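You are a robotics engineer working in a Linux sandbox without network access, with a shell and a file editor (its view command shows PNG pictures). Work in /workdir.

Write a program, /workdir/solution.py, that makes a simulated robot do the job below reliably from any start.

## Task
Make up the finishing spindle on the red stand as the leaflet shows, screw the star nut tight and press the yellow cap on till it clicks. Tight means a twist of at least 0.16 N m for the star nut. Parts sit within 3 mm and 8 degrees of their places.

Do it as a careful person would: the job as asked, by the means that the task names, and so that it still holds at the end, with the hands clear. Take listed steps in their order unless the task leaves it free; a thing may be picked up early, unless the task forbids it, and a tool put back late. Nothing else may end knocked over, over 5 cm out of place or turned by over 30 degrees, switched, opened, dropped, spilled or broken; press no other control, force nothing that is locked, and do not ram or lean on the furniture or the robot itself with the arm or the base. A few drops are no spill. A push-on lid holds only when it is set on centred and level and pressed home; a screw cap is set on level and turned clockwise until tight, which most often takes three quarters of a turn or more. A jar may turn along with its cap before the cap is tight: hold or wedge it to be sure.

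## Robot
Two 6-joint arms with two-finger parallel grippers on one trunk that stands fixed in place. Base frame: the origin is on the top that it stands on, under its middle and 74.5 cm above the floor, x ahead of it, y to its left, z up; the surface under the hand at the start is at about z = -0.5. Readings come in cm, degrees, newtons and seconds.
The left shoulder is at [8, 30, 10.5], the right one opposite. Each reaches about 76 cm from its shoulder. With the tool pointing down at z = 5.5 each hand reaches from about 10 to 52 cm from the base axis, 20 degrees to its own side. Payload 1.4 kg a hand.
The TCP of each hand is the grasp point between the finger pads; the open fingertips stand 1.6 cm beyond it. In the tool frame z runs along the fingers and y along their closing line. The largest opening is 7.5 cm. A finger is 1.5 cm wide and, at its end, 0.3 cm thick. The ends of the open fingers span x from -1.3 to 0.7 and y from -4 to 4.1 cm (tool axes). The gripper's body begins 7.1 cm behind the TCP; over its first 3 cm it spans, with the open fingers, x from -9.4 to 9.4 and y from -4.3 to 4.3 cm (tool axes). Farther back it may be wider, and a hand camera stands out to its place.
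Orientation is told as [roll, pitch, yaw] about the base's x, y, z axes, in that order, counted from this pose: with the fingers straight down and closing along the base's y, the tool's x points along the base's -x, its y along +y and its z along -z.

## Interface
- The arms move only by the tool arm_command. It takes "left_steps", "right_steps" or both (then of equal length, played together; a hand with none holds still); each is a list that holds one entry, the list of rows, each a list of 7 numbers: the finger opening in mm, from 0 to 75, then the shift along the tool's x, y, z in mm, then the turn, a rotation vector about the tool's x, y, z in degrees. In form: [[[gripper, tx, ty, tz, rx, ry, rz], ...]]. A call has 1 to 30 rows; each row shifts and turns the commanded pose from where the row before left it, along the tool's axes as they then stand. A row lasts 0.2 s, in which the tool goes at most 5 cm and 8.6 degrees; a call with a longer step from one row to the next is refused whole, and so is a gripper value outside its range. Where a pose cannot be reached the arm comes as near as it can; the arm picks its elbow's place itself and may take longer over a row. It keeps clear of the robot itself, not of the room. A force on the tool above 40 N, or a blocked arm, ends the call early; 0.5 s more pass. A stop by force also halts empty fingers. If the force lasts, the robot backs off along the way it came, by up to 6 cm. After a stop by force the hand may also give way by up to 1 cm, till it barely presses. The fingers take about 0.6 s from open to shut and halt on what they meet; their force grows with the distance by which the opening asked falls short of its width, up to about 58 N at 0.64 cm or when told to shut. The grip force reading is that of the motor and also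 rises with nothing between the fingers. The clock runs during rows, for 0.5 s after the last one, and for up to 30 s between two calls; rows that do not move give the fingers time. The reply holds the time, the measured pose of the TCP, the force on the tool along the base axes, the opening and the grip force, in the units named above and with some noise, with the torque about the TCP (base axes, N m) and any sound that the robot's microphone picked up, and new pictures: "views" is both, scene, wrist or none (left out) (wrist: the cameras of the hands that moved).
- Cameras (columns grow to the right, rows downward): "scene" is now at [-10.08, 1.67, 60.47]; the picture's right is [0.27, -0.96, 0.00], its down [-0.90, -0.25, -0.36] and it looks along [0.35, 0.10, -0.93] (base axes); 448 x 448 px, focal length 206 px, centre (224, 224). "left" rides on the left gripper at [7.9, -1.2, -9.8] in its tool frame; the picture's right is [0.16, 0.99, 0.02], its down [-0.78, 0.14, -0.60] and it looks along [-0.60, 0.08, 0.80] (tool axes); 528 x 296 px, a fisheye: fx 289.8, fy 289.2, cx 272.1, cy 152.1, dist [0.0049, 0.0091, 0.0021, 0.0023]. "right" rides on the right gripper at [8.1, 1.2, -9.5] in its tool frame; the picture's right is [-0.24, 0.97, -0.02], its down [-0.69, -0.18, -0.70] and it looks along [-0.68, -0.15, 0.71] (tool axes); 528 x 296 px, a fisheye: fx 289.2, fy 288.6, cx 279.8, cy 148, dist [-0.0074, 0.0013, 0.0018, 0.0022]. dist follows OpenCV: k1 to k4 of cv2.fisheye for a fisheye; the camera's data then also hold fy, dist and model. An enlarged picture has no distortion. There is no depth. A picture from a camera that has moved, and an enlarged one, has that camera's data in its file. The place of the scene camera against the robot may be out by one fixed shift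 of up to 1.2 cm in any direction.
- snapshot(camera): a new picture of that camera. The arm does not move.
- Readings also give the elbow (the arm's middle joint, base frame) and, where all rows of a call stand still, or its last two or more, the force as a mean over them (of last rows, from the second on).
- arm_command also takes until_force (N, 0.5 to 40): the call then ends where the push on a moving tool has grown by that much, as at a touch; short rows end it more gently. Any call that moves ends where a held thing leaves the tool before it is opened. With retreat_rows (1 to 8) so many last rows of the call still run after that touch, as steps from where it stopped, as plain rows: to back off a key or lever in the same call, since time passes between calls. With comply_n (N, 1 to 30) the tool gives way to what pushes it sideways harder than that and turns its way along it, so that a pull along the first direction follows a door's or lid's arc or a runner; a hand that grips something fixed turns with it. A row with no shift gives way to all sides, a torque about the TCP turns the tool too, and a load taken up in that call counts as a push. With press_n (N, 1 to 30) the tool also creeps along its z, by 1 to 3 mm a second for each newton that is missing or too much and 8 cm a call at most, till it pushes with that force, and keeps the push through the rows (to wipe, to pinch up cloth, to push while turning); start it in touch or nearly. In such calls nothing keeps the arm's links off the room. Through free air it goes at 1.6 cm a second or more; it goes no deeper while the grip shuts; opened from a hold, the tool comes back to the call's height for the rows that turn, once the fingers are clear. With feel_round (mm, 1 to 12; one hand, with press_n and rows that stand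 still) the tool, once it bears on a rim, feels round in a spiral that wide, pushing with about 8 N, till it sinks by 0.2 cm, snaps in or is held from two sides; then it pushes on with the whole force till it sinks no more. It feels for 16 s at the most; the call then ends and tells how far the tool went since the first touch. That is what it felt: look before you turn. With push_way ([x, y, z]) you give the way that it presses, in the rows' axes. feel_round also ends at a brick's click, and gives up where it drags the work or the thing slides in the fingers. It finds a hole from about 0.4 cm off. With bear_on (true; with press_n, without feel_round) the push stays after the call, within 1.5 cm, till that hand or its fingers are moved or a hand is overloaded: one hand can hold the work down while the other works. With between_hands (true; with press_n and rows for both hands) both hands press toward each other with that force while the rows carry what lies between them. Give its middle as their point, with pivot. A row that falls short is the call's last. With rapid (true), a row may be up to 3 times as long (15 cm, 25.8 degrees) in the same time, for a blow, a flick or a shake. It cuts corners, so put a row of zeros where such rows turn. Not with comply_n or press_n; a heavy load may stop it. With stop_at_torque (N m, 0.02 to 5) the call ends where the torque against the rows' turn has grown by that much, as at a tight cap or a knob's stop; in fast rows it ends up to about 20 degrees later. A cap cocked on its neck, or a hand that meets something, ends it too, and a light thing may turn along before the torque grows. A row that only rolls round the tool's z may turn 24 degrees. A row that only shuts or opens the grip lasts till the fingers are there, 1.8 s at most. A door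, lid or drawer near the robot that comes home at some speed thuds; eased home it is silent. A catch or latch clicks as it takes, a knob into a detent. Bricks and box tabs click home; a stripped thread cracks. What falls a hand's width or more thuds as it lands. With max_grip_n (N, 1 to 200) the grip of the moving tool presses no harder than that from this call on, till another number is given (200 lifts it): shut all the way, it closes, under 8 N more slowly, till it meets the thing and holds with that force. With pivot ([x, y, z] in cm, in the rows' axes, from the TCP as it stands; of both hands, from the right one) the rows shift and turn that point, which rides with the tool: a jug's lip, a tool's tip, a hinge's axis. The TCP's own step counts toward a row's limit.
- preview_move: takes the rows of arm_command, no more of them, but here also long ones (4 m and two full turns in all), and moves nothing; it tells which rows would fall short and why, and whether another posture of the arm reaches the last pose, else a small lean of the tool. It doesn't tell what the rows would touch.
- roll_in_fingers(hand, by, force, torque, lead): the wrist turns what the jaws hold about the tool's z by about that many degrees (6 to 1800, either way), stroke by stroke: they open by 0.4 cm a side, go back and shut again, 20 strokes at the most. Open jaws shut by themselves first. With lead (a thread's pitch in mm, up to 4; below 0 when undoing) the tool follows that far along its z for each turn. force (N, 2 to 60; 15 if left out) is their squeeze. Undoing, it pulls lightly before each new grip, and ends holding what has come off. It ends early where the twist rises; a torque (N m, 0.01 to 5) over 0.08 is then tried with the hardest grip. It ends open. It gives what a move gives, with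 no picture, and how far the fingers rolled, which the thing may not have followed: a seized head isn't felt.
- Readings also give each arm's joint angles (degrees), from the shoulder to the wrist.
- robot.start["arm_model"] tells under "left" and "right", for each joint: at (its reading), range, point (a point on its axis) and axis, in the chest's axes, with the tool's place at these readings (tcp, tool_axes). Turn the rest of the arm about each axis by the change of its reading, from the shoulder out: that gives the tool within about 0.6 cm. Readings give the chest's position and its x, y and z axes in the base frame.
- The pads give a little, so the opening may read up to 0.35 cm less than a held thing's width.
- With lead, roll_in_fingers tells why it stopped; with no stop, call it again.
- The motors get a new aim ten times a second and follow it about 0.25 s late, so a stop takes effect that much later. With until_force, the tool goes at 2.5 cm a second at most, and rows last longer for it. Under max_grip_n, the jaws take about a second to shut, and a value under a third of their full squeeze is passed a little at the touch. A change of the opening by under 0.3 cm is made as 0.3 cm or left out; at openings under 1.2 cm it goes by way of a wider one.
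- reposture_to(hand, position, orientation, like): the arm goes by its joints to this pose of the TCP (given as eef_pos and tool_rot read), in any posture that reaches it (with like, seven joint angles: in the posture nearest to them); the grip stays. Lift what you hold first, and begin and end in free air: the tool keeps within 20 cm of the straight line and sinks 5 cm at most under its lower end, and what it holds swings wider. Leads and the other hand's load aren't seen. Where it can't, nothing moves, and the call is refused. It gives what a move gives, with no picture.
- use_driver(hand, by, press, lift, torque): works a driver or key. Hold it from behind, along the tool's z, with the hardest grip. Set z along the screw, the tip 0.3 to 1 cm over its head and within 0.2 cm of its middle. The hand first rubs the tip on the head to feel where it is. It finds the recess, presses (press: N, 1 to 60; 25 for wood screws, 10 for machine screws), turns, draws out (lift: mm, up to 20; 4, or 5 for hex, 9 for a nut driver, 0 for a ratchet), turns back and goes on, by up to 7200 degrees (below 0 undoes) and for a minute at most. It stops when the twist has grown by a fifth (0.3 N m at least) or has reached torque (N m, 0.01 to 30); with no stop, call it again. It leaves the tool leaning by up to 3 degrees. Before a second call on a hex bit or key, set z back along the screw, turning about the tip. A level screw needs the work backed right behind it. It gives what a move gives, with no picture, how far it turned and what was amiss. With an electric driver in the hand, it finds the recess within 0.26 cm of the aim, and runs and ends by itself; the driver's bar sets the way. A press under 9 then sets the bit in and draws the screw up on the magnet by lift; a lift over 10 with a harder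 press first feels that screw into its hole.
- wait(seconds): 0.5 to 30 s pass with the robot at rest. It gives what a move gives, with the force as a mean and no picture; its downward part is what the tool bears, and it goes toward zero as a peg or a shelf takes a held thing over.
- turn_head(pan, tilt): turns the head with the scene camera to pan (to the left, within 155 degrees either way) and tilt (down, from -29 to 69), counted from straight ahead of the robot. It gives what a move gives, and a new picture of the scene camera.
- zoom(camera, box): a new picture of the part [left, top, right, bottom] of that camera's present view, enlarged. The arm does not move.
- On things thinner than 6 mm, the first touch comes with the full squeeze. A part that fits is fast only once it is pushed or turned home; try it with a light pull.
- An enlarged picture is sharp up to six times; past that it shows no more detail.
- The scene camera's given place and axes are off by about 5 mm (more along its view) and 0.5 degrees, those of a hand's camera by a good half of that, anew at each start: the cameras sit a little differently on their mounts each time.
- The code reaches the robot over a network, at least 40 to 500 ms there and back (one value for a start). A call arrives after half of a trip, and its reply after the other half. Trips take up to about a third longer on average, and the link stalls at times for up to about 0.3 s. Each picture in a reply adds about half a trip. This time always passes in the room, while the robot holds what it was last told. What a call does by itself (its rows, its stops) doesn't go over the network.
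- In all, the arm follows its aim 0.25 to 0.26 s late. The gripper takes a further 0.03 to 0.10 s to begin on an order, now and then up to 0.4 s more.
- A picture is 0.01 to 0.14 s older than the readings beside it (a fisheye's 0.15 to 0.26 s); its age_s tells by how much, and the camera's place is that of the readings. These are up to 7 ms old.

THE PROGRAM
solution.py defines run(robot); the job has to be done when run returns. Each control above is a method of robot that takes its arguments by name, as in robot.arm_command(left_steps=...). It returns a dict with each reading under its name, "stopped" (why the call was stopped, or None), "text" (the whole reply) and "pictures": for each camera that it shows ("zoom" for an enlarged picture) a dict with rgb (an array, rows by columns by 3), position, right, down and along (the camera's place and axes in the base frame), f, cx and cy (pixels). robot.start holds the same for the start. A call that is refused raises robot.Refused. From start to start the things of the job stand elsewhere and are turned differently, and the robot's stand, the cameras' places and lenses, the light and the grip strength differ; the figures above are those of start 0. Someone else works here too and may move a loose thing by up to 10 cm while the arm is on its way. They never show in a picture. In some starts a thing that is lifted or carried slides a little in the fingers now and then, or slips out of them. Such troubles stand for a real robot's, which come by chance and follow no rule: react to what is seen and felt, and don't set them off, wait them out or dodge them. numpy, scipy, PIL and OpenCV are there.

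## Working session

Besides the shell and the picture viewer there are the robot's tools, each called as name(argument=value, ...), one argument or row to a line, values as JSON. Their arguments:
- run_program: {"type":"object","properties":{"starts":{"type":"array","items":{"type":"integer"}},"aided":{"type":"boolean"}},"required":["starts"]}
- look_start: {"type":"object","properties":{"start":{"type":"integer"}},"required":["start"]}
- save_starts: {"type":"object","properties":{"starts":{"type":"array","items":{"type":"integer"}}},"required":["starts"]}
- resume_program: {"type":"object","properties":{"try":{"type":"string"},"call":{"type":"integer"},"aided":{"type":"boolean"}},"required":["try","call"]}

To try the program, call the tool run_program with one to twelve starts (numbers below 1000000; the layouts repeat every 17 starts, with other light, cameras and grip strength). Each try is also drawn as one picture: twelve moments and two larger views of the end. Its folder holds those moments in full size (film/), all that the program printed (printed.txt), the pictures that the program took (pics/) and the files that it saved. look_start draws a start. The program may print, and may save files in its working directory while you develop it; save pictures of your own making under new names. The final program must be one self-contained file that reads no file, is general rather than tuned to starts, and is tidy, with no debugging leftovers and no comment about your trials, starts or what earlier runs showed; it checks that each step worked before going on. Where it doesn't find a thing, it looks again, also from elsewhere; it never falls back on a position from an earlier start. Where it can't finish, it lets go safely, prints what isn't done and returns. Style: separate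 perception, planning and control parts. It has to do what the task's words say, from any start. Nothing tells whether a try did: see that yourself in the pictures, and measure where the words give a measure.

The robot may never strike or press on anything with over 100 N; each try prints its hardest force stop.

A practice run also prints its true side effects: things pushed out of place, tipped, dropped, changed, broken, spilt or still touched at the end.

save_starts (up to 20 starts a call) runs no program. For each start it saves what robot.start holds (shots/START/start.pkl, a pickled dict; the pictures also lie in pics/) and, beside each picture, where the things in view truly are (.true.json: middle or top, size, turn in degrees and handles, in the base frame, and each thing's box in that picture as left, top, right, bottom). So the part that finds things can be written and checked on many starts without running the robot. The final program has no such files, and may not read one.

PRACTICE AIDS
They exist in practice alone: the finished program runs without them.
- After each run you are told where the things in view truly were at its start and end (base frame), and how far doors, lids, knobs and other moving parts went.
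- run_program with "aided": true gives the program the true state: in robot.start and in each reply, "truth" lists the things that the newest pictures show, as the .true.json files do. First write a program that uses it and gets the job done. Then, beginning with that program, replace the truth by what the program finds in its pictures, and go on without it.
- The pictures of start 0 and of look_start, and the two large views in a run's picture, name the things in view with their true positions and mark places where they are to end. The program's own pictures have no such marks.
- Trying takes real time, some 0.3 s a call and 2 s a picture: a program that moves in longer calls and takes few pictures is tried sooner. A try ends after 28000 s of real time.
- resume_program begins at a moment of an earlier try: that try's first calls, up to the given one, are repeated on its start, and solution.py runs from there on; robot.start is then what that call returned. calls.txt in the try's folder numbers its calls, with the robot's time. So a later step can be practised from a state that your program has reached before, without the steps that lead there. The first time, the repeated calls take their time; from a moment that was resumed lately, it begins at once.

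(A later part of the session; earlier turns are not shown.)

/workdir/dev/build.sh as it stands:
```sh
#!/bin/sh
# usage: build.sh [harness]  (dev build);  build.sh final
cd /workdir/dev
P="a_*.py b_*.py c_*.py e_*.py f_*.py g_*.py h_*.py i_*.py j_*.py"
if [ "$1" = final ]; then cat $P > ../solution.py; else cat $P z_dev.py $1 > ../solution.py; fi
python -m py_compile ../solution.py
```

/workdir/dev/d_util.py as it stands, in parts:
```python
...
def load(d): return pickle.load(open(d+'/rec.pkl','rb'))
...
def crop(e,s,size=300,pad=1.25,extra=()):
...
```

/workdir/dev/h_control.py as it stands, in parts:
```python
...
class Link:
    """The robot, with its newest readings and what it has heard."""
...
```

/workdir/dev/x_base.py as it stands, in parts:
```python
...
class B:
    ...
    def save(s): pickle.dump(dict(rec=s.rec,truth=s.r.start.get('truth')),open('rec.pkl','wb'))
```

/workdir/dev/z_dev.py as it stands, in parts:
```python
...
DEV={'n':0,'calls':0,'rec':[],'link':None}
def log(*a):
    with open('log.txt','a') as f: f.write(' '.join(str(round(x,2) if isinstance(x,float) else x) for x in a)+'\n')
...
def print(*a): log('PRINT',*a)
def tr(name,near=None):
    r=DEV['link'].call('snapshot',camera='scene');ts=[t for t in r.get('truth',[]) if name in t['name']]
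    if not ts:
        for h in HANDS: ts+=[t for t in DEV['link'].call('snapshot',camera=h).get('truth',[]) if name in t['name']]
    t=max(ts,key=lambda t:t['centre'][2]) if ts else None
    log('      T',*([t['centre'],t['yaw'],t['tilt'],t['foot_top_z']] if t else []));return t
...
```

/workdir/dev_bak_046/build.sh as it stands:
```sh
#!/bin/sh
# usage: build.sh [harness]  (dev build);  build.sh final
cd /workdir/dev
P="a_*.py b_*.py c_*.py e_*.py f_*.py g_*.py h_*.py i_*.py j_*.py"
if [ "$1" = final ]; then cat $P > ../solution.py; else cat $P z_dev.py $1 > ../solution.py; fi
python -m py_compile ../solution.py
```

View /workdir/pics/c.png

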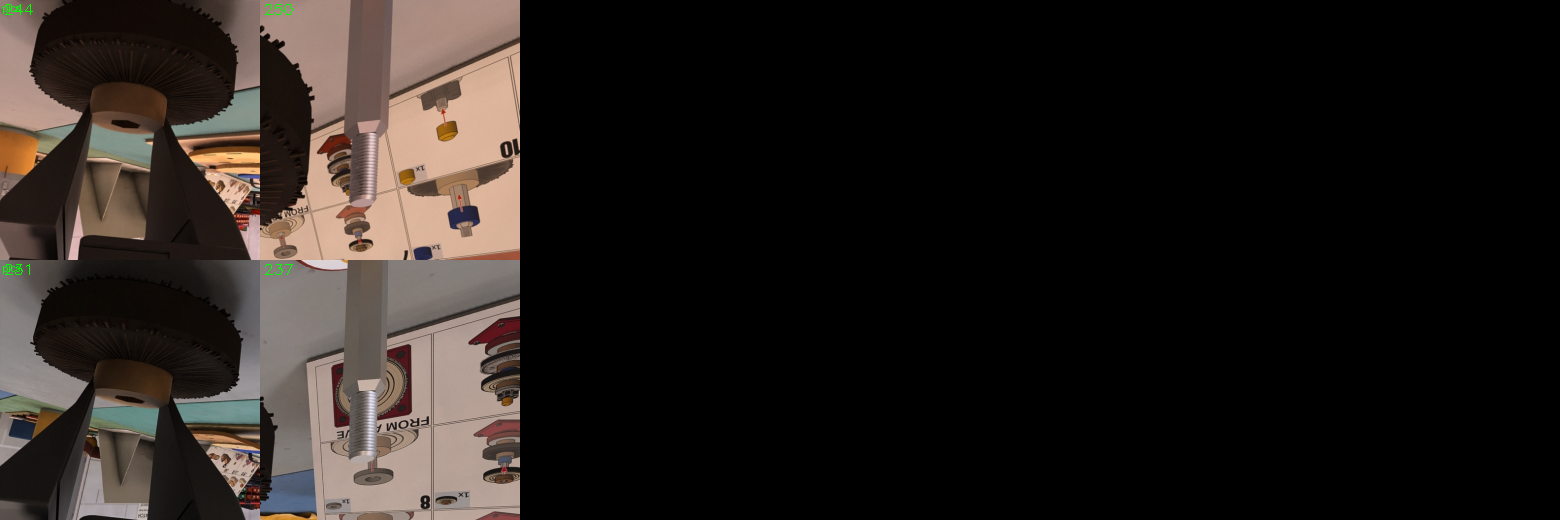

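```bash
cd /workdir && cat dev/x10.py dev/x12.py dev/x11.py; cat dev/b_fitting.py | sed -n 90,260p; sed -n 20,112p dev/a_geometry.py
```

```text
import glob
@hook(Fitter,'set_down')
def _(o,s,p): log('   set_down',s.arm.grasp.kind.name,p,'tilt',s.arm.grasp.tilt);n=s.arm.grasp.kind.name;o(s,p);tr(n)
@hook(Fitter,'look_down_on')
def _(o,s,p): log('   hand scan',p);return o(s,p)
def run(robot):
    link=Link(robot);DEV['link']=link
    try:
        j=undump('/workdir/runs/046_start419/ck354.pkl',link);w=j.world
        j.surveyor.head.pan=None;w.last_place=None
        for f in j.fitters: f.arm.rest();f.arm.opening=f.arm.reading('grip_width')
        for k in j.order[len(w.stack):]: j.fit(k)
        print('is made up')
    except Exception: log(traceback.format_exc())
def run(robot):
    link=Link(robot);DEV['link']=link;log(robot.start['text'])
    r=link.call('turn_head',pan=-70.,tilt=45.);v=View(r['pictures']['scene'])
    link.zoom('scene',v,v.project(np.array([12,-25,30.])),130)
    link.call('snapshot',camera='left')
@hook(Job,'work')
def _(o,j):
    w=j.world;log(w.stand.p,w.stand.yaw,w.scale,w.leaflet.pose.p,w.leaflet.support,''.join(k.name[:2] for k in j.order),[f.arm.hand for f in j.fitters])
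    try: o(j)
    finally: checkpoint(j)
@hook(Fitter,'set_down')
def _(o,s,p): n=s.arm.grasp.kind.name;log('   set_down',n,p,'tilt',s.arm.grasp.tilt);o(s,p);tr(n)
@hook(Fitter,'look_down_on')
def _(o,s,p): log('   hand scan',p);return o(s,p)
@hook(None,'run')
def _(o,robot):
    try: o(robot)
    except Exception: log(traceback.format_exc())
RNG=np.random.default_rng(START);DROP={'armed':False,'done':set()}
@hook(Fitter,'hover')
def _(o,s):
    k=len(s.world.stack);DROP[k]=DROP.get(k,0)+1;DROP['armed']=k>=7 and DROP[k]<=5
    return o(s)
@hook(Arm,'send')
def _(o,s,orders,**k):
    if DROP['armed'] and len(orders)>8:
        DROP['armed']=False;n=int(RNG.integers(3,min(len(orders)-3,26)));orders=np.clip(orders,s.kin.low,s.kin.high)
        rows=s.rows(orders)[:n+3]
        for r in rows[n:]: r[0]=10*s.grasp.opening
        s.link.call('arm_command',**{s.hand+'_steps':[rows]});s.rest();s.grip(0);s.link.call('wait',seconds=2)
        r=s.link.call('snapshot',camera='scene');nm=s.grasp.kind.name
        ts=[t for t in r['truth'] if nm in t['name'] and not any(np.linalg.norm(p.pose.p[:2]-t['centre'][:2])<1.5 for p in s.calibration.world.parts(s.grasp.kind))]
        log('NOTE DROP%s>'%s.pose.p.astype(int).tolist(),*['%s/%d'%(np.round(t['centre']).astype(int).tolist(),t['tilt']) for t in ts])
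        raise Trouble('drop')
    return o(s,orders,**k)
Job.ATTEMPTS=11
        return edges[:, :3], edges[:, 3:]


class ToppledShape:
    """A shape that is turned over into a frame. An end that is seen edge-on counts as a single line."""

    def __init__(self, shape, frame):
        self.shape, self.frame = shape, frame

    def outline(self, eye):
        eye = self.frame.inverse()(eye)
        points, along = self.shape.outline(eye)
        aside = 0.12 * np.linalg.norm(eye) * UP
        clear = self.shape.visible(points, eye + aside) & self.shape.visible(points, eye - aside)
        return self.frame(points[clear]), along[clear] @ self.frame.R.T


@dataclass
class Sighting:
    """A shape where a picture shows it. Support is the share of its outline that lies on edges."""

    shape: Shape
    pose: Pose
    scale: float
    support: float = 0.0

    def point(self, z):
        return self.pose.p + self.pose.axis * z * self.scale

    def nudged(self, step):
        pose = self.pose.turned(step[3:6], self.pose.p).shifted(step[:3])
        return replace(self, pose=pose, scale=self.scale * (1 + step[6]))


class Edges:
    """The edges in one view."""

    def __init__(self, view, blur=1.0):
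        self.view = view
        tone = cv2.GaussianBlur(view.rgb.astype(np.float32), (0, 0), blur)
        level = 32 * (cv2.GaussianBlur(tone, (0, 0), 7) + 25)
        self.gx, self.gy = cv2.Scharr(tone, -1, 1, 0) / level, cv2.Scharr(tone, -1, 0, 1) / level
        xx, yy, xy = (self.gx ** 2).sum(2), (self.gy ** 2).sum(2), (self.gx * self.gy).sum(2)
        self.floor = max(3.5 * np.sqrt(np.percentile(xx + yy, 35)), 0.012 / blur)
        strongest = cv2.dilate(xx + yy, np.ones((2 * int(blur + 0.5) + 1,) * 2, np.uint8))
        self.grain = np.dstack([xx - yy, 2 * xy]) / (0.5 * (xx + yy + strongest) + self.floor ** 2)[..., None]

    def trace(self, sighting, border=2):
        """The visible outline: points, pixels, normals in the picture and lengths in pixels."""
        view = self.view
        points, along = sighting.shape.outline(sighting.pose.inverse()(view.pose.p) / sighting.scale)
        points, along = sighting.pose(points * sighting.scale), along * sighting.scale @ sighting.pose.R.T
        pixels = view.project(points)
        tangent = view.project(points + along / 2) - view.project(points - along / 2)
        length = np.linalg.norm(tangent, axis=1)
        keep = view.shows(pixels, border) & (length > 1e-3)
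        return points[keep], pixels[keep], unit(tangent[keep, ::-1] * [1, -1]), length[keep]

    @staticmethod
    def sample(image, pixels):
        flat = pixels.astype(np.float32).reshape(1, -1, 2)
        values = [cv2.remap(image, flat[:, first:first + 32000], None, cv2.INTER_LINEAR)
                  for first in range(0, flat.shape[1], 32000)]
        return np.concatenate(values, 1).reshape(pixels.shape[:-1] + image.shape[2:])

    @staticmethod
    def doubled(normals):
        return np.column_stack([normals[:, 0] ** 2 - normals[:, 1] ** 2, 2 * normals[:, 0] * normals[:, 1]])

    def rated(self, sighting):
        _, pixels, normals, length = self.trace(sighting)
        if len(pixels) < 12:
            return replace(sighting, support=0.0)
        agreement = (self.sample(self.grain, pixels) * self.doubled(normals)).sum(1)
        return replace(sighting, support=float(np.average(agreement, weights=np.sqrt(length))))

    def slid(self, sighting, reach, level=False):
        """The sighting moved across the view, by up to reach, to where its outline matches best."""
        points, pixels, normals, length = self.trace(sighting, -60)
        if len(pixels) < 12:
            return replace(sighting, support=0.0)
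        middle = points.mean(0)
        span = int(min(reach * self.view.pixels_per_cm(middle), 220)) + 1
        pad = span + 61
        grain = [cv2.copyMakeBorder(self.grain[..., k], pad, pad, pad, pad, cv2.BORDER_CONSTANT) for k in (0, 1)]
        weights = self.doubled(normals) * (np.sqrt(length) / np.sqrt(length).sum())[:, None]
        score = np.zeros((2 * span + 1,) * 2, np.float32)
        for (u, v), weight in zip(np.rint(pixels).astype(int) + pad - span, weights):
            for k in (0, 1):
                cv2.scaleAdd(grain[k][v:v + 2 * span + 1, u:u + 2 * span + 1], weight[k], score, score)
        _, best, _, place = cv2.minMaxLoc(score)
        pixel = self.view.project(middle) + np.array(place) - span
        if level:
            moved = self.view.on_level(pixel, middle[2])
        else:
            moved = self.view.pose.p + self.view.rays(pixel) * np.linalg.norm(middle - self.view.pose.p)
        return replace(sighting, pose=sighting.pose.shifted(moved - middle), support=best)

    def offsets(self, pixels, normals, reach):
        """How far along each normal the nearest clear edge lies, and how clear it is."""
        steps = np.arange(-reach - 0.5, reach + 0.75, 0.5)
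        across = pixels[:, None] + steps[:, None] * normals[:, None]
        tangents = normals[:, None, ::-1] * [1, -1]
        gx, gy = (sum(self.sample(g, across + k * tangents) for k in (-1.5, 0, 1.5)) / 3 for g in (self.gx, self.gy))
        nx, ny = normals[:, None, :1], normals[:, None, 1:]
        rise = np.linalg.norm(gx * nx + gy * ny, axis=2)
        skew = np.linalg.norm(gx * ny - gy * nx, axis=2)[:, 1:-1]
        before, here, after = rise[:, :-2], rise[:, 1:-1], rise[:, 2:]
        clear = here ** 2 / (here ** 2 + self.floor ** 2 + 9 * skew ** 2) * ((here >= before) & (here > after))
        pick = (clear * np.sqrt(here) * np.exp(-(steps[1:-1] / reach) ** 2)).argmax(1)
        before, here, after, clear = (a[np.arange(len(pick)), pick] for a in (before, here, after, clear))
        fine = 0.25 * (after - before) / np.maximum(2 * here - before - after, 1e-9)
        return steps[1:-1][pick] + np.clip(fine, -0.25, 0.25), clear

    def equations(self, sighting, reach):
        """Weighted linear equations for the step (shift, turn, growth) that puts the outline on the edges."""
        points, pixels, normals, length = self.trace(sighting)
        if len(pixels) < 12:
            return np.zeros((0, 7)), np.zeros(0)
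        offset, clear = self.offsets(pixels, normals, reach)
        pull = np.stack([((self.view.project(points + 1e-3 * e) - pixels) * normals).sum(1) / 1e-3
                         for e in np.eye(3)], 1)
        arm = points - sighting.pose.p
        rows = np.column_stack([pull, np.radians(np.cross(arm, pull)), (arm * pull).sum(1)])
        weight = clear * np.sqrt(np.minimum(length / 4, 1) / (1 + (offset / (0.35 * reach)) ** 2)) / 0.6
        return rows * weight[:, None], offset * weight


def refine(sighting, pictures, freedom, reaches=(4, 3, 2, 2, 1.5, 1.5)):
    """Fit a sighting to the edges of some pictures. Freedom: likely error in x, y, z, the turns and the scale."""
    freedom = np.asarray(freedom, float)
    total = np.zeros(7)
    for reach in reaches:
        rows, offsets = (np.concatenate(a) for a in zip(*(edges.equations(sighting, reach) for edges in pictures)))
        rows = rows * freedom
        step = np.linalg.solve(rows.T @ rows + np.eye(7), rows.T @ offsets - total)
        total += step
        sighting = sighting.nudged(step * freedom)
    return replace(sighting, support=float(np.mean([edges.rated(sighting).support for edges in pictures])))


def best_of(sightings):
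    return max(sightings, key=lambda sighting: sighting.support)


def search(view, guesses, reach, freedom, level=False, doubt=lambda found: 0):
    """Slide every guess over a half-size picture, then fit the most promising ones at full size."""
    coarse, fine = Edges(view.halved()), Edges(view)
    rough = [coarse.slid(guess, reach, level) for guess in guesses]
    rough.sort(key=lambda found: doubt(found) - found.support)
    return best_of([refine(refine(found, [coarse], freedom, (5, 4, 3, 2)), [fine], freedom)
                    for found in rough[:4 + len(rough) // 8]])


def variations(guess, view, depths=(0,), nods=(0,), leans=(0,), spins=(0,)):
    """A guess nearer and farther, tipped towards the camera and sideways, and spun about its axis."""
    ray = unit(guess.pose.p - view.pose.p)
    across = unit(np.cross(ray, guess.pose.axis))
    ahead = np.cross(guess.pose.axis, across)
    return [guess.nudged([*(depth * ray), *(nod * across + lean * ahead + spin * guess.pose.axis), 0])
            for depth, nod, lean, spin in itertools.product(depths, nods, leans, spins)]
from scipy.spatial import ConvexHull
from scipy.spatial.transform import Rotation

# ======================================================================================
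# Geometry (cm and degrees, base frame)
# ======================================================================================

UP = np.array([0.0, 0.0, 1.0])
TOOL_DOWN = np.diag([-1.0, 1.0, -1.0])
HANDS = ("left", "right")


def unit(v):
    return v / np.maximum(np.linalg.norm(v, axis=-1, keepdims=True), 1e-12)


def wrap(angle, period=360.0):
    return (angle + period / 2) % period - period / 2


def turn(axis, degrees):
    """Rotation matrices about the x (0), y (1) or z (2) axis."""
    a = np.radians(np.asarray(degrees, float))
    i, j = (axis + 1) % 3, (axis + 2) % 3
    m = np.zeros(a.shape + (3, 3))
    m[..., axis, axis] = 1
    m[..., i, i] = m[..., j, j] = np.cos(a)
    m[..., j, i] = np.sin(a)
    m[..., i, j] = -np.sin(a)
    return m


def from_rotvec(degrees):
    return cv2.Rodrigues(np.radians(np.asarray(degrees, float)))[0]


def to_rotvec(matrix):
    return Rotation.from_matrix(matrix).as_rotvec(degrees=True)


def bearing(v):
    return np.degrees(np.arctan2(v[..., 1], v[..., 0]))


def heading(degrees):
    a = np.radians(np.asarray(degrees, float))
    return np.stack([np.cos(a), np.sin(a), np.zeros_like(a)], -1)


@dataclass
class Pose:
    p: np.ndarray
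    R: np.ndarray = field(default_factory=lambda: np.eye(3))

    def __call__(self, points):
        return np.asarray(points) @ self.R.T + self.p

    def __matmul__(self, other):
        return Pose(self(other.p), self.R @ other.R)

    def inverse(self):
        return Pose(-self.R.T @ self.p, self.R.T)

    def shifted(self, shift):
        return Pose(self.p + shift, self.R)

    def turned(self, rotvec, about):
        R = from_rotvec(rotvec)
        return Pose(about + R @ (self.p - about), R @ self.R)

    def upright(self):
        return Pose(self.p, turn(2, self.yaw))

    def towards(self, other, share):
        R = self.R @ from_rotvec(share * to_rotvec(self.R.T @ other.R))
        return Pose(self.p + share * (other.p - self.p), R)

    def steps_to(self, other, length, angle):
        count = 1 + int(max(np.linalg.norm(other.p - self.p) / length,
                            np.linalg.norm(to_rotvec(self.R.T @ other.R)) / angle))
        return [self.towards(other, (i + 1) / count) for i in range(count)]

    @property
    def yaw(self):
        return float(bearing(self.R[:, 0]))

    @property
    def axis(self):
        return self.R[:, 2]

    @property
    def lean(self):
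        return float(np.degrees(np.arctan2(np.hypot(*self.axis[:2]), self.axis[2])))
```

```bash
cd /workdir; rm -rf dev_bak_055; cp -r dev dev_bak_055; ls runs/055_start556/ck*; cat > dev/x13.py <<'EOF'
def run(robot):
    link=Link(robot);DEV['link']=link;DEV['F']=True
    try:
        t=tr('bristle');log(t)
    except Exception: log(traceback.format_exc())
EOF
dev/build.sh x13.py; grep -n "def hand_axes" -A4 dev/a_geometry.py
```

```text
runs/055_start556/ck138.pkl
runs/055_start556/ck189.pkl
runs/055_start556/ck227.pkl
runs/055_start556/ck70.pkl
runs/055_start556/ck731.pkl
184:def hand_axes(azimuth, tilt):
185-    """Tool axes with a level closing line and the fingers leaning by tilt towards azimuth."""
186-    return turn(2, azimuth) @ turn(1, -np.asarray(tilt, float)) @ TOOL_DOWN
187-
188-
```

resume_program(
  try="runs/055_start556",
  call=256,
  aided=true,
)

```text
start 556: the program ran to its end; ended at 438 s after 1 calls; force stops 0; side effects: none; picture: runs/056_start556/film.png
truly, at the start (base frame, cm): spindle flange middle [19.5, -19.1, -0.1], turned 173.0 degrees; scouring drum middle [39.0, -23.0, 1.2], turned -128.0 degrees; short spacer middle [24.8, 10.0, 0.1], turned -64.0 degrees; bristle wheel middle [37.1, 47.1, 1.2], turned 11.0 degrees; long spacer middle [36.1, 3.1, 0.5], turned 84.0 degrees; calico mop middle [43.7, -41.3, 1.2], turned -78.0 degrees; spindle flange middle [26.0, -32.7, -0.1], turned -100.0 degrees; star nut middle [14.7, 21.8, 0.4], turned -40.0 degrees; thread cap middle [31.4, 8.0, 0.4], turned 105.0 degrees; spindle leaflet middle [57.5, -10.1, 11.8], turned -84.0 degrees; burnishing wax tin middle [62.6, -47.7, 2.7], turned -48.0 degrees; sandal footbed middle [33.5, 72.4, 2.6], turned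 2.0 degrees
truly, at the end (base frame, cm): scouring drum middle [26.1, -4.1, 4.8], turned -89.0 degrees; short spacer middle [26.1, -4.1, 7.2], turned -62.0 degrees; bristle wheel middle [14.7, -11.3, 0.6], turned -124.0 degrees; long spacer middle [36.1, 3.1, 0.5], turned 84.0 degrees; calico mop middle [43.7, -41.3, 1.2], turned -78.0 degrees; spindle flange middle [26.0, -32.7, -0.1], turned -100.0 degrees; star nut middle [14.7, 21.8, 0.4], turned -40.0 degrees; thread cap middle [31.4, 8.0, 0.4], turned 105.0 degrees; spindle leaflet middle [57.5, -10.1, 11.8], turned -84.0 degrees
```

```bash
cd /workdir && cat runs/056_start556/log.txt | cut -c1-600; ls runs/055_start556/film runs/056_start556/film; python - <<'EOF'
from PIL import Image
import glob
fs=sorted(glob.glob('runs/056_start556/pics/*scene.png'))[-1:]+sorted(glob.glob('runs/055_start556/pics/*scene.png'),key=lambda f:int(f.split('/')[-1].split('_')[0]))
import json
fs=[f for f in fs if abs(json.load(open(f[:-3]+'json'))['along'][1])<0.1]
fs=fs[:1]+fs[2:9]
o=Image.new('RGB',(1280,640))
for i,f in enumerate(fs): o.paste(Image.open(f).crop((160,150,320,310)).resize((320,320),Image.LANCZOS),(i%4*320,i//4*320))
o.save('pics/a.png');print(fs)
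EOF
```

```text
      T [14.5, -11.2, 0.6] -124.0 88 [-7.1, 8.2]
{'name': 'bristle wheel', 'centre': [14.5, -11.2, 0.6], 'size': [11.1, 11.1, 3.5], 'yaw': -124.0, 'tilt': 88, 'foot_top_z': [-7.1, 8.2]}
runs/055_start556/film:
00_0s.png
01_274s.png
02_630s.png
03_754s.png
04_822s.png
05_927s.png
06_962s.png
07_1031s.png
08_1076s.png
09_1103s.png
10_1177s.png
11_1180s.png

runs/056_start556/film:
00_0s.png
01_24s.png
02_46s.png
03_63s.png
04_90s.png
05_121s.png
06_163s.png
07_206s.png
08_260s.png
09_307s.png
10_381s.png
11_438s.png
['runs/056_start556/pics/298_scene.png', 'runs/055_start556/pics/001_scene.png', 'runs/055_start556/pics/326_scene.png', 'runs/055_start556/pics/347_scene.png', 'runs/055_start556/pics/393_scene.png', 'runs/055_start556/pics/423_scene.png', 'runs/055_start556/pics/444_scene.png', 'runs/055_start556/pics/489_scene.png']
```

View /workdir/pics/a.png

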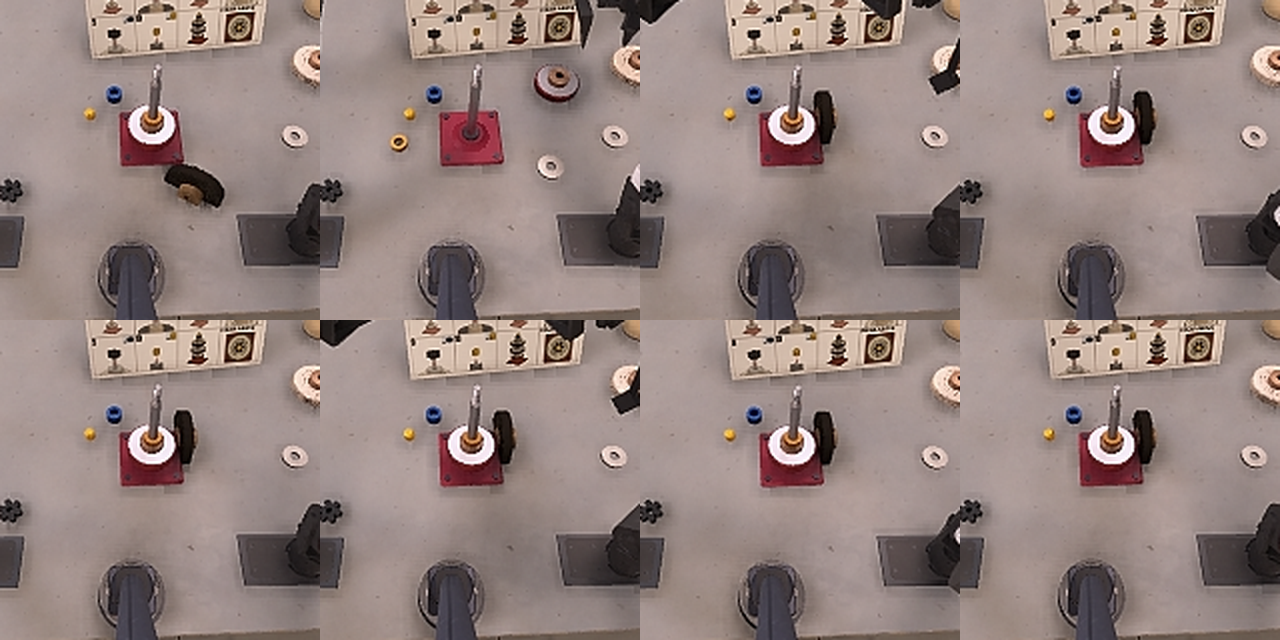

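```bash
cd /workdir && cat dev/build.sh && dev/build.sh final && wc solution.py && cp solution.py dev/final_v3.txt && diff -rq dev dev_bak_055 | head -20; wc -l dev/*.py
```

```text
#!/bin/sh
# usage: build.sh [harness]  (dev build);  build.sh final
cd /workdir/dev
P="a_*.py b_*.py c_*.py e_*.py f_*.py g_*.py h_*.py i_*.py j_*.py"
if [ "$1" = final ]; then cat $P > ../solution.py; else cat $P z_dev.py $1 > ../solution.py; fi
python -m py_compile ../solution.py
  2245  12642 109005 solution.py
Only in dev: final_v3.txt
Only in dev: x13.py
   241 dev/a_geometry.py
   250 dev/b_fitting.py
    38 dev/base0.py
   149 dev/c_shapes.py
    16 dev/d_arm.py
    16 dev/d_body.py
    17 dev/d_body2.py
     9 dev/d_body3.py
    26 dev/d_body4.py
    35 dev/d_body5.py
    35 dev/d_body6.py
    35 dev/d_body7.py
    21 dev/d_cal.py
    19 dev/d_cov.py
    39 dev/d_dims.py
    28 dev/d_dims2.py
    29 dev/d_err.py
    42 dev/d_finger.py
    14 dev/d_hand.py
    13 dev/d_job.py
     4 dev/d_lay.py
    15 dev/d_m.py
    17 dev/d_n1.py
     9 dev/d_n2.py
    24 dev/d_p1.py
    10 dev/d_p2.py
    12 dev/d_p3.py
     5 dev/d_p4.py
     7 dev/d_p5.py
     6 dev/d_p6.py
    13 dev/d_p7.py
    17 dev/d_r.py
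    17 dev/d_s1.py
    25 dev/d_s2.py
    25 dev/d_s3.py
    16 dev/d_sights.py
    40 dev/d_stand.py
    13 dev/d_t1.py
    20 dev/d_t10.py
     9 dev/d_t11.py
    11 dev/d_t12.py
    15 dev/d_t13.py
     7 dev/d_t14.py
     6 dev/d_t15.py
     9 dev/d_t2.py
    11 dev/d_t3.py
    18 dev/d_t4.py
    11 dev/d_t5.py
    10 dev/d_t6.py
    12 dev/d_t7.py
     7 dev/d_t8.py
    21 dev/d_t9.py
    34 dev/d_tip.py
    12 dev/d_u1.py
     9 dev/d_u2.py
    34 dev/d_u3.py
    21 dev/d_u4.py
    33 dev/d_util.py
   157 dev/e_world.py
     8 dev/ed.py
    39 dev/f_sight.py
   196 dev/f_survey.py
   345 dev/g_planning.py
   229 dev/h_control.py
   363 dev/i_job.py
   276 dev/j_job.py
    17 dev/kin0.py
    17 dev/x1.py
    14 dev/x10.py
    31 dev/x11.py
     5 dev/x12.py
     5 dev/x13.py
    18 dev/x2.py
    18 dev/x3.py
    20 dev/x4.py
    13 dev/x5.py
    17 dev/x6.py
    16 dev/x7.py
    40 dev/x8.py
    17 dev/x9.py
   140 dev/x_arm.py
    42 dev/x_base.py
    81 dev/z_dev.py
  3781 total
```

```bash
cd /workdir && cat dev/j_job.py
```

```text
class Surveyor:
    """Finds things with the scene camera, and keeps the world up to date."""

    TILES = {0: [(47, 0), (7, 0), (47, 42), (47, -42), (12, 44), (12, -44)], 25: [(28, 62)], -25: [(28, -62)],
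             90: [(-3, 0), (5, 46)], -90: [(-3, 0), (5, -46)]}
    SURE = 0.52

    def __init__(self, head):
        self.head, self.fitters, self.grey = head, [], None
        stand = self.find_stand()
        self.world = World(stand.pose.upright(), stand.scale)
        self.calibration = Calibration(self.world, head.whole.pose.p)
        self.find_leaflet()

    def find_stand(self):
        for pan in (0, 45, -45):
            for place in red_patches(self.head.face(pan))[:3]:
                found = sight_stand(self.head.look([place + 9 * UP], 14, pan), place)
                if found.support > 0.45:
                    return found
        raise Trouble("the red stand is not to be seen")

    def find_leaflet(self):
        """Locate the leaflet; returns a view of the whole page."""
        for pan in (0, 45, -45):
            guesses = leaflet_guesses(self.head.face(pan), self.world.stand.p)
            found = sight_leaflet(self.head.look(page_corners(guesses[0]), 4, pan), guesses)
            if found.support > 0.4:
                view = self.head.look(page_corners(found), 1, pan)
                self.world.leaflet = sight_leaflet(view, [found])
                return view
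        raise Trouble("the leaflet is not to be seen")

    def take_stock(self):
        """With the arms out of the view, sight the stand and the leaflet again; returns the parts in their order."""
        self.clear_view()
        world, stand = self.world, self.find_stand()
        world.stand, world.scale = stand.pose.upright(), stand.scale
        self.calibration.begin(self.head.whole.pose.p)
        self.head.calibration = self.calibration
        self.grey = colour_at(self.head.whole, world.stand.p + lifted(polygon(12, 60), 0))
        return read_leaflet(self.find_leaflet(), world.leaflet)

    def clear_view(self, swing=0):
        for fitter in self.fitters:
            fitter.park(swing)

    def missing(self, kinds):
        return [kind for kind in dict.fromkeys(kinds) if len(self.world.parts(kind)) < kinds.count(kind)]

    def close_up(self, part):
        """Renew how a part lies by an enlarged picture; returns its likeness."""
        world, (swing, pan) = self.world, part.lookout
        self.clear_view(swing)
        view = self.head.look([part.pose.p + UP], part.kind.radius + 3, pan)
        score, seen = sight_loose(view, part.kind.role, np.append(part.pose.p[:2], world.table), world.scale, self.grey)
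        if score > self.SURE and not (part.turn_known and np.linalg.norm(seen.pose.p - part.pose.p) < 0.7):
            part.kind, part.pose, part.askew, part.turn_known = seen.kind, seen.pose, seen.askew, False
        return score

    def adopt(self, spotted, kinds, confirm):
        """Add spotted parts of the missing kinds to the world."""
        world = self.world
        for score, part in distinct(spotted):
            taken = any(map(part.overlaps, world.loose)) or np.linalg.norm(part.pose.p - world.stand.p) < 4
            if part.kind.role in self.missing(kinds) and score > 0.33 and not taken and confirm(score, part):
                world.loose.append(part)

    def scan(self, kinds, tiles, swing=0, pan=0):
        world, spotted = self.world, []
        for x, y in tiles if self.missing(kinds) else ():
            self.clear_view(swing)
            cells = grid(np.array([x, y, world.table]), 5)
            view = self.head.look([cells.mean(0)], 28, pan)
            spotted += [(score, replace(part, lookout=(swing, pan)))
                        for score, part in spot_parts(view, self.missing(kinds), cells, world.scale, self.grey)
                        if not world.hides(part.pose.p, view.pose.p)]
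        self.adopt(spotted, kinds, lambda score, part: self.close_up(part) > self.SURE)

    def scan_by_hand(self, kinds, place):
        for fitter in sorted(self.fitters, key=lambda fitter: np.linalg.norm(place - fitter.arm.kin.base)):
            if self.missing(kinds):
                with suppress(Trouble):
                    view = fitter.look_down_on(place)
                    grey = colour_at(view, grid(place, 15, 2))
                    spotted = spot_parts(view, self.missing(kinds), grid(place, 5, 6), self.world.scale, grey)
                    self.adopt(spotted, kinds, lambda score, part: score > self.SURE)
                fitter.park()

    def search(self, kinds):
        """Look over the bench for those of these parts whose places are not known, past the arms on either side."""
        for swing, (pan, tiles) in itertools.product((0, -50, 35), self.TILES.items()):
            with suppress(Trouble):
                self.scan(kinds, tiles, swing, pan)

    def locate(self, kind):
        """The loose parts of a kind, seen afresh. One that is gone is looked for from more and more sides."""
        world = self.world
        self.clear_view()
        eye = self.head.face(0).pose.p
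        for part in world.parts(kind):
            hidden = any(world.hides(point, eye) for point in part.pose.p + lifted(polygon(kind.radius, 6), 0))
            if part.lookout and not hidden and self.close_up(part) < self.SURE:
                world.forget(part)
        if world.last_place is not None:
            self.scan([kind], [world.last_place[:2]])
            self.scan_by_hand([kind], world.last_place)
        self.search([kind])
        for place in [world.stand.p + 15 * heading(bearing(world.stand.p - eye)), (14, 46), (14, -46)]:
            self.scan_by_hand([kind], np.append(place[:2], world.table))
        self.clear_view()
        if self.missing([kind]):
            raise Trouble(f"the {kind.name} is nowhere to be seen")
        return world.parts(kind)

    def pose_on_spindle(self, kind):
        """How the next part sits on the spindle, or None. What a flange rests on looks rather like a flange."""
        world = self.world
        self.clear_view()
        view = self.head.look([world.seat, world.tip], kind.radius + 1.5)
        found = sight_on_spindle(view, kind, world, self.grey)
        if likeness(view, kind, found, self.grey) > (0.48 if kind is FLANGE else 0.28):
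            return Pose(np.append(world.seat[:2], found.pose.p[2]), found.pose.R)
        return None


class Job:
    ATTEMPTS = 6
    RELAY = 12

    def __init__(self, robot):
        link = Link(robot)
        self.surveyor = Surveyor(Head(link))
        self.world = world = self.surveyor.world
        arms = [Arm(link, hand, self.surveyor.calibration) for hand in HANDS]
        self.fitters = self.surveyor.fitters = [Fitter(arm, other, world) for arm, other in (arms, arms[::-1])
                                                if not world.behind_leaflet(arm.pose.p, world.tip)]
        self.order = self.surveyor.take_stock()

    def best_pick(self, parts, to_mount):
        """The best way to take one of these parts: (cost, fitter, part, grasp, azimuth)."""
        options = [(cost + risk, leeway, fitter, part, grasp, azimuth) for part in parts for fitter in self.fitters
                   for cost, grasp, azimuth in fitter.planner(part).picks(part, to_mount)
                   for leeway, risk in LEEWAYS]
        for cost, leeway, fitter, *pick in sorted(options, key=itemgetter(0))[:80]:
            if fitter.can_take(*pick, leeway):
                return cost, fitter, *pick
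        return np.inf, None, None, None, None

    def planners(self, stack):
        """For each arm, a planner for the bench with nothing on it but this stack."""
        return [Planner(replace(self.world, loose=[], stack=stack), fitter.arm.hand) for fitter in self.fitters]

    def below(self, kind):
        """The stack that the next part of this kind goes on."""
        return self.order[:self.order.index(kind, len(self.world.stack))]

    def put_aside(self, fitter):
        """Set the held part down on the bare mat, where it will be easy to take when its turn comes."""
        world, grasp, kind = self.world, fitter.arm.grasp, fitter.arm.grasp.kind
        later = [Planner(replace(world, stack=self.below(kind)), taker.arm.hand) for taker in self.fitters]
        takers = [(planner, *planner.best_grasp(kind)) for planner in later]
        places = grid(np.array([36, fitter.arm.kin.base[1] / 2, world.table]), 14, 4)
        edges = Edges(self.surveyor.head.look(places, 6))
        options = [(100 + fitter.planner().setting_down(grasp, world.last_place)[0], world.last_place)]
        for place in places:
            cost = 10 * clutter(edges, place, kind.radius + 1.5, self.surveyor.grey)
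            if cost < 12 and world.vacant(place, kind.radius + 2.5):
                cost += min(mounting + planner.setting_down(usual, place)[0] for planner, mounting, usual in takers)
                options.append((cost + fitter.planner().setting_down(grasp, place)[0], place))
        cost, place = min(options, key=itemgetter(0))
        if cost == np.inf:
            raise Trouble(f"there is no free place for the {kind.name}")
        fitter.set_down(place)

    def relay(self, parts, cost):
        """Move one of these parts if that saves much of the cost of mounting it; returns whether it did."""
        kind = parts[0].kind.role
        saving = cost - min(planner.best_grasp(kind)[0] for planner in self.planners(self.below(kind))) - self.RELAY
        moving, fitter, *pick = self.best_pick(parts if saving > 0 else [], False)
        if moving < saving:
            fitter.pick(*pick)
            self.put_aside(fitter)
        return moving < saving

    def make_room(self, kind, stack):
        """Move a part that would be hard to take once this stack overhangs it."""
        for attempt in range(3):
            with self.recovering():
                for part in self.surveyor.locate(kind) if attempt else self.world.parts(kind):
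                    self.surveyor.clear_view()
                    costs = [cost for later in self.planners(stack) for cost, *_ in later.picks(part)]
                    self.relay([part], min(costs, default=np.inf))
                return

    def fetch(self, kind):
        """Get a part into the hand that can mount it, by way of a better place on the table if need be."""
        for moves in range(4):
            parts = self.surveyor.locate(kind)
            cost, fitter, *pick = self.best_pick(parts, True)
            if moves and fitter or not self.relay(parts, cost):
                break
        if not fitter:
            raise Trouble(f"the {kind.name} is out of reach")
        fitter.pick(*pick)
        return fitter

    @contextmanager
    def recovering(self):
        """Should a step fail, get the hands clear and empty, so that it can be tried again."""
        try:
            yield
        except Trouble as trouble:
            print(f"Setback: {trouble}.")
            self.world.mishaps += [(fitter.arm.hand, fitter.arm.joints) for fitter in self.fitters]
            for fitter in 2 * self.fitters:
                with suppress(Trouble):
                    fitter.come_clear()
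                with suppress(Trouble):
                    if fitter.arm.holding:
                        self.put_aside(fitter)
            for fitter in self.fitters:
                if fitter.arm.holding:
                    fitter.put_down_here()

    def finish(self, kind, pose):
        """Bring home a part that is on the spindle."""
        options = [(*fitter.planner().regrip(kind, pose.p), fitter) for fitter in self.fitters]
        cost, grasp, azimuth, fitter = min(options, key=itemgetter(0))
        if cost == np.inf:
            raise Trouble(f"no hand gets at the {kind.name} on the spindle")
        {NUT: fitter.tighten, CAP: fitter.press_home}.get(kind, fitter.reseat)(grasp, pose, azimuth)

    def fit(self, kind):
        """Put the next part on the spindle, and see that it sits on its seat and is fast."""
        pose, fast = None, kind not in (NUT, CAP)
        self.world.mishaps.clear()
        for _ in range(self.ATTEMPTS):
            with self.recovering():
                if pose:
                    self.finish(kind, pose)
                    fast = True
                else:
                    fitter = self.fetch(kind)
                    fitter.slide_down(*fitter.thread())
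            pose = self.surveyor.pose_on_spindle(kind)
            if fast and pose and pose.p[2] - self.world.seat[2] < 1.2 and pose.lean < 8:
                self.world.stack.append(kind)
                return
        raise Trouble(f"the {kind.name} could not be put on")

    def work(self):
        try:
            self.surveyor.search(self.order)
            self.surveyor.clear_view()
            self.fitters = [fitter for fitter in self.fitters if fitter.study_spindle() or fitter.study_spindle()]
            if not self.fitters:
                raise Trouble("no hand gets at the spindle")
            for step, kind in enumerate(self.order[2:], 2):
                self.make_room(kind, self.order[:step])
            for kind in self.order:
                self.fit(kind)
        except Trouble as trouble:
            left = ", ".join(kind.name for kind in self.order[len(self.world.stack):])
            raise Trouble(f"{trouble}; still to be fitted: {left}") from trouble


def run(robot):
    try:
        Job(robot).work()
    except Trouble as trouble:
        print(f"The spindle is not made up: {trouble}.")
    else:
        print("The spindle is made up: the star nut is tight and the cap has clicked.")
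```

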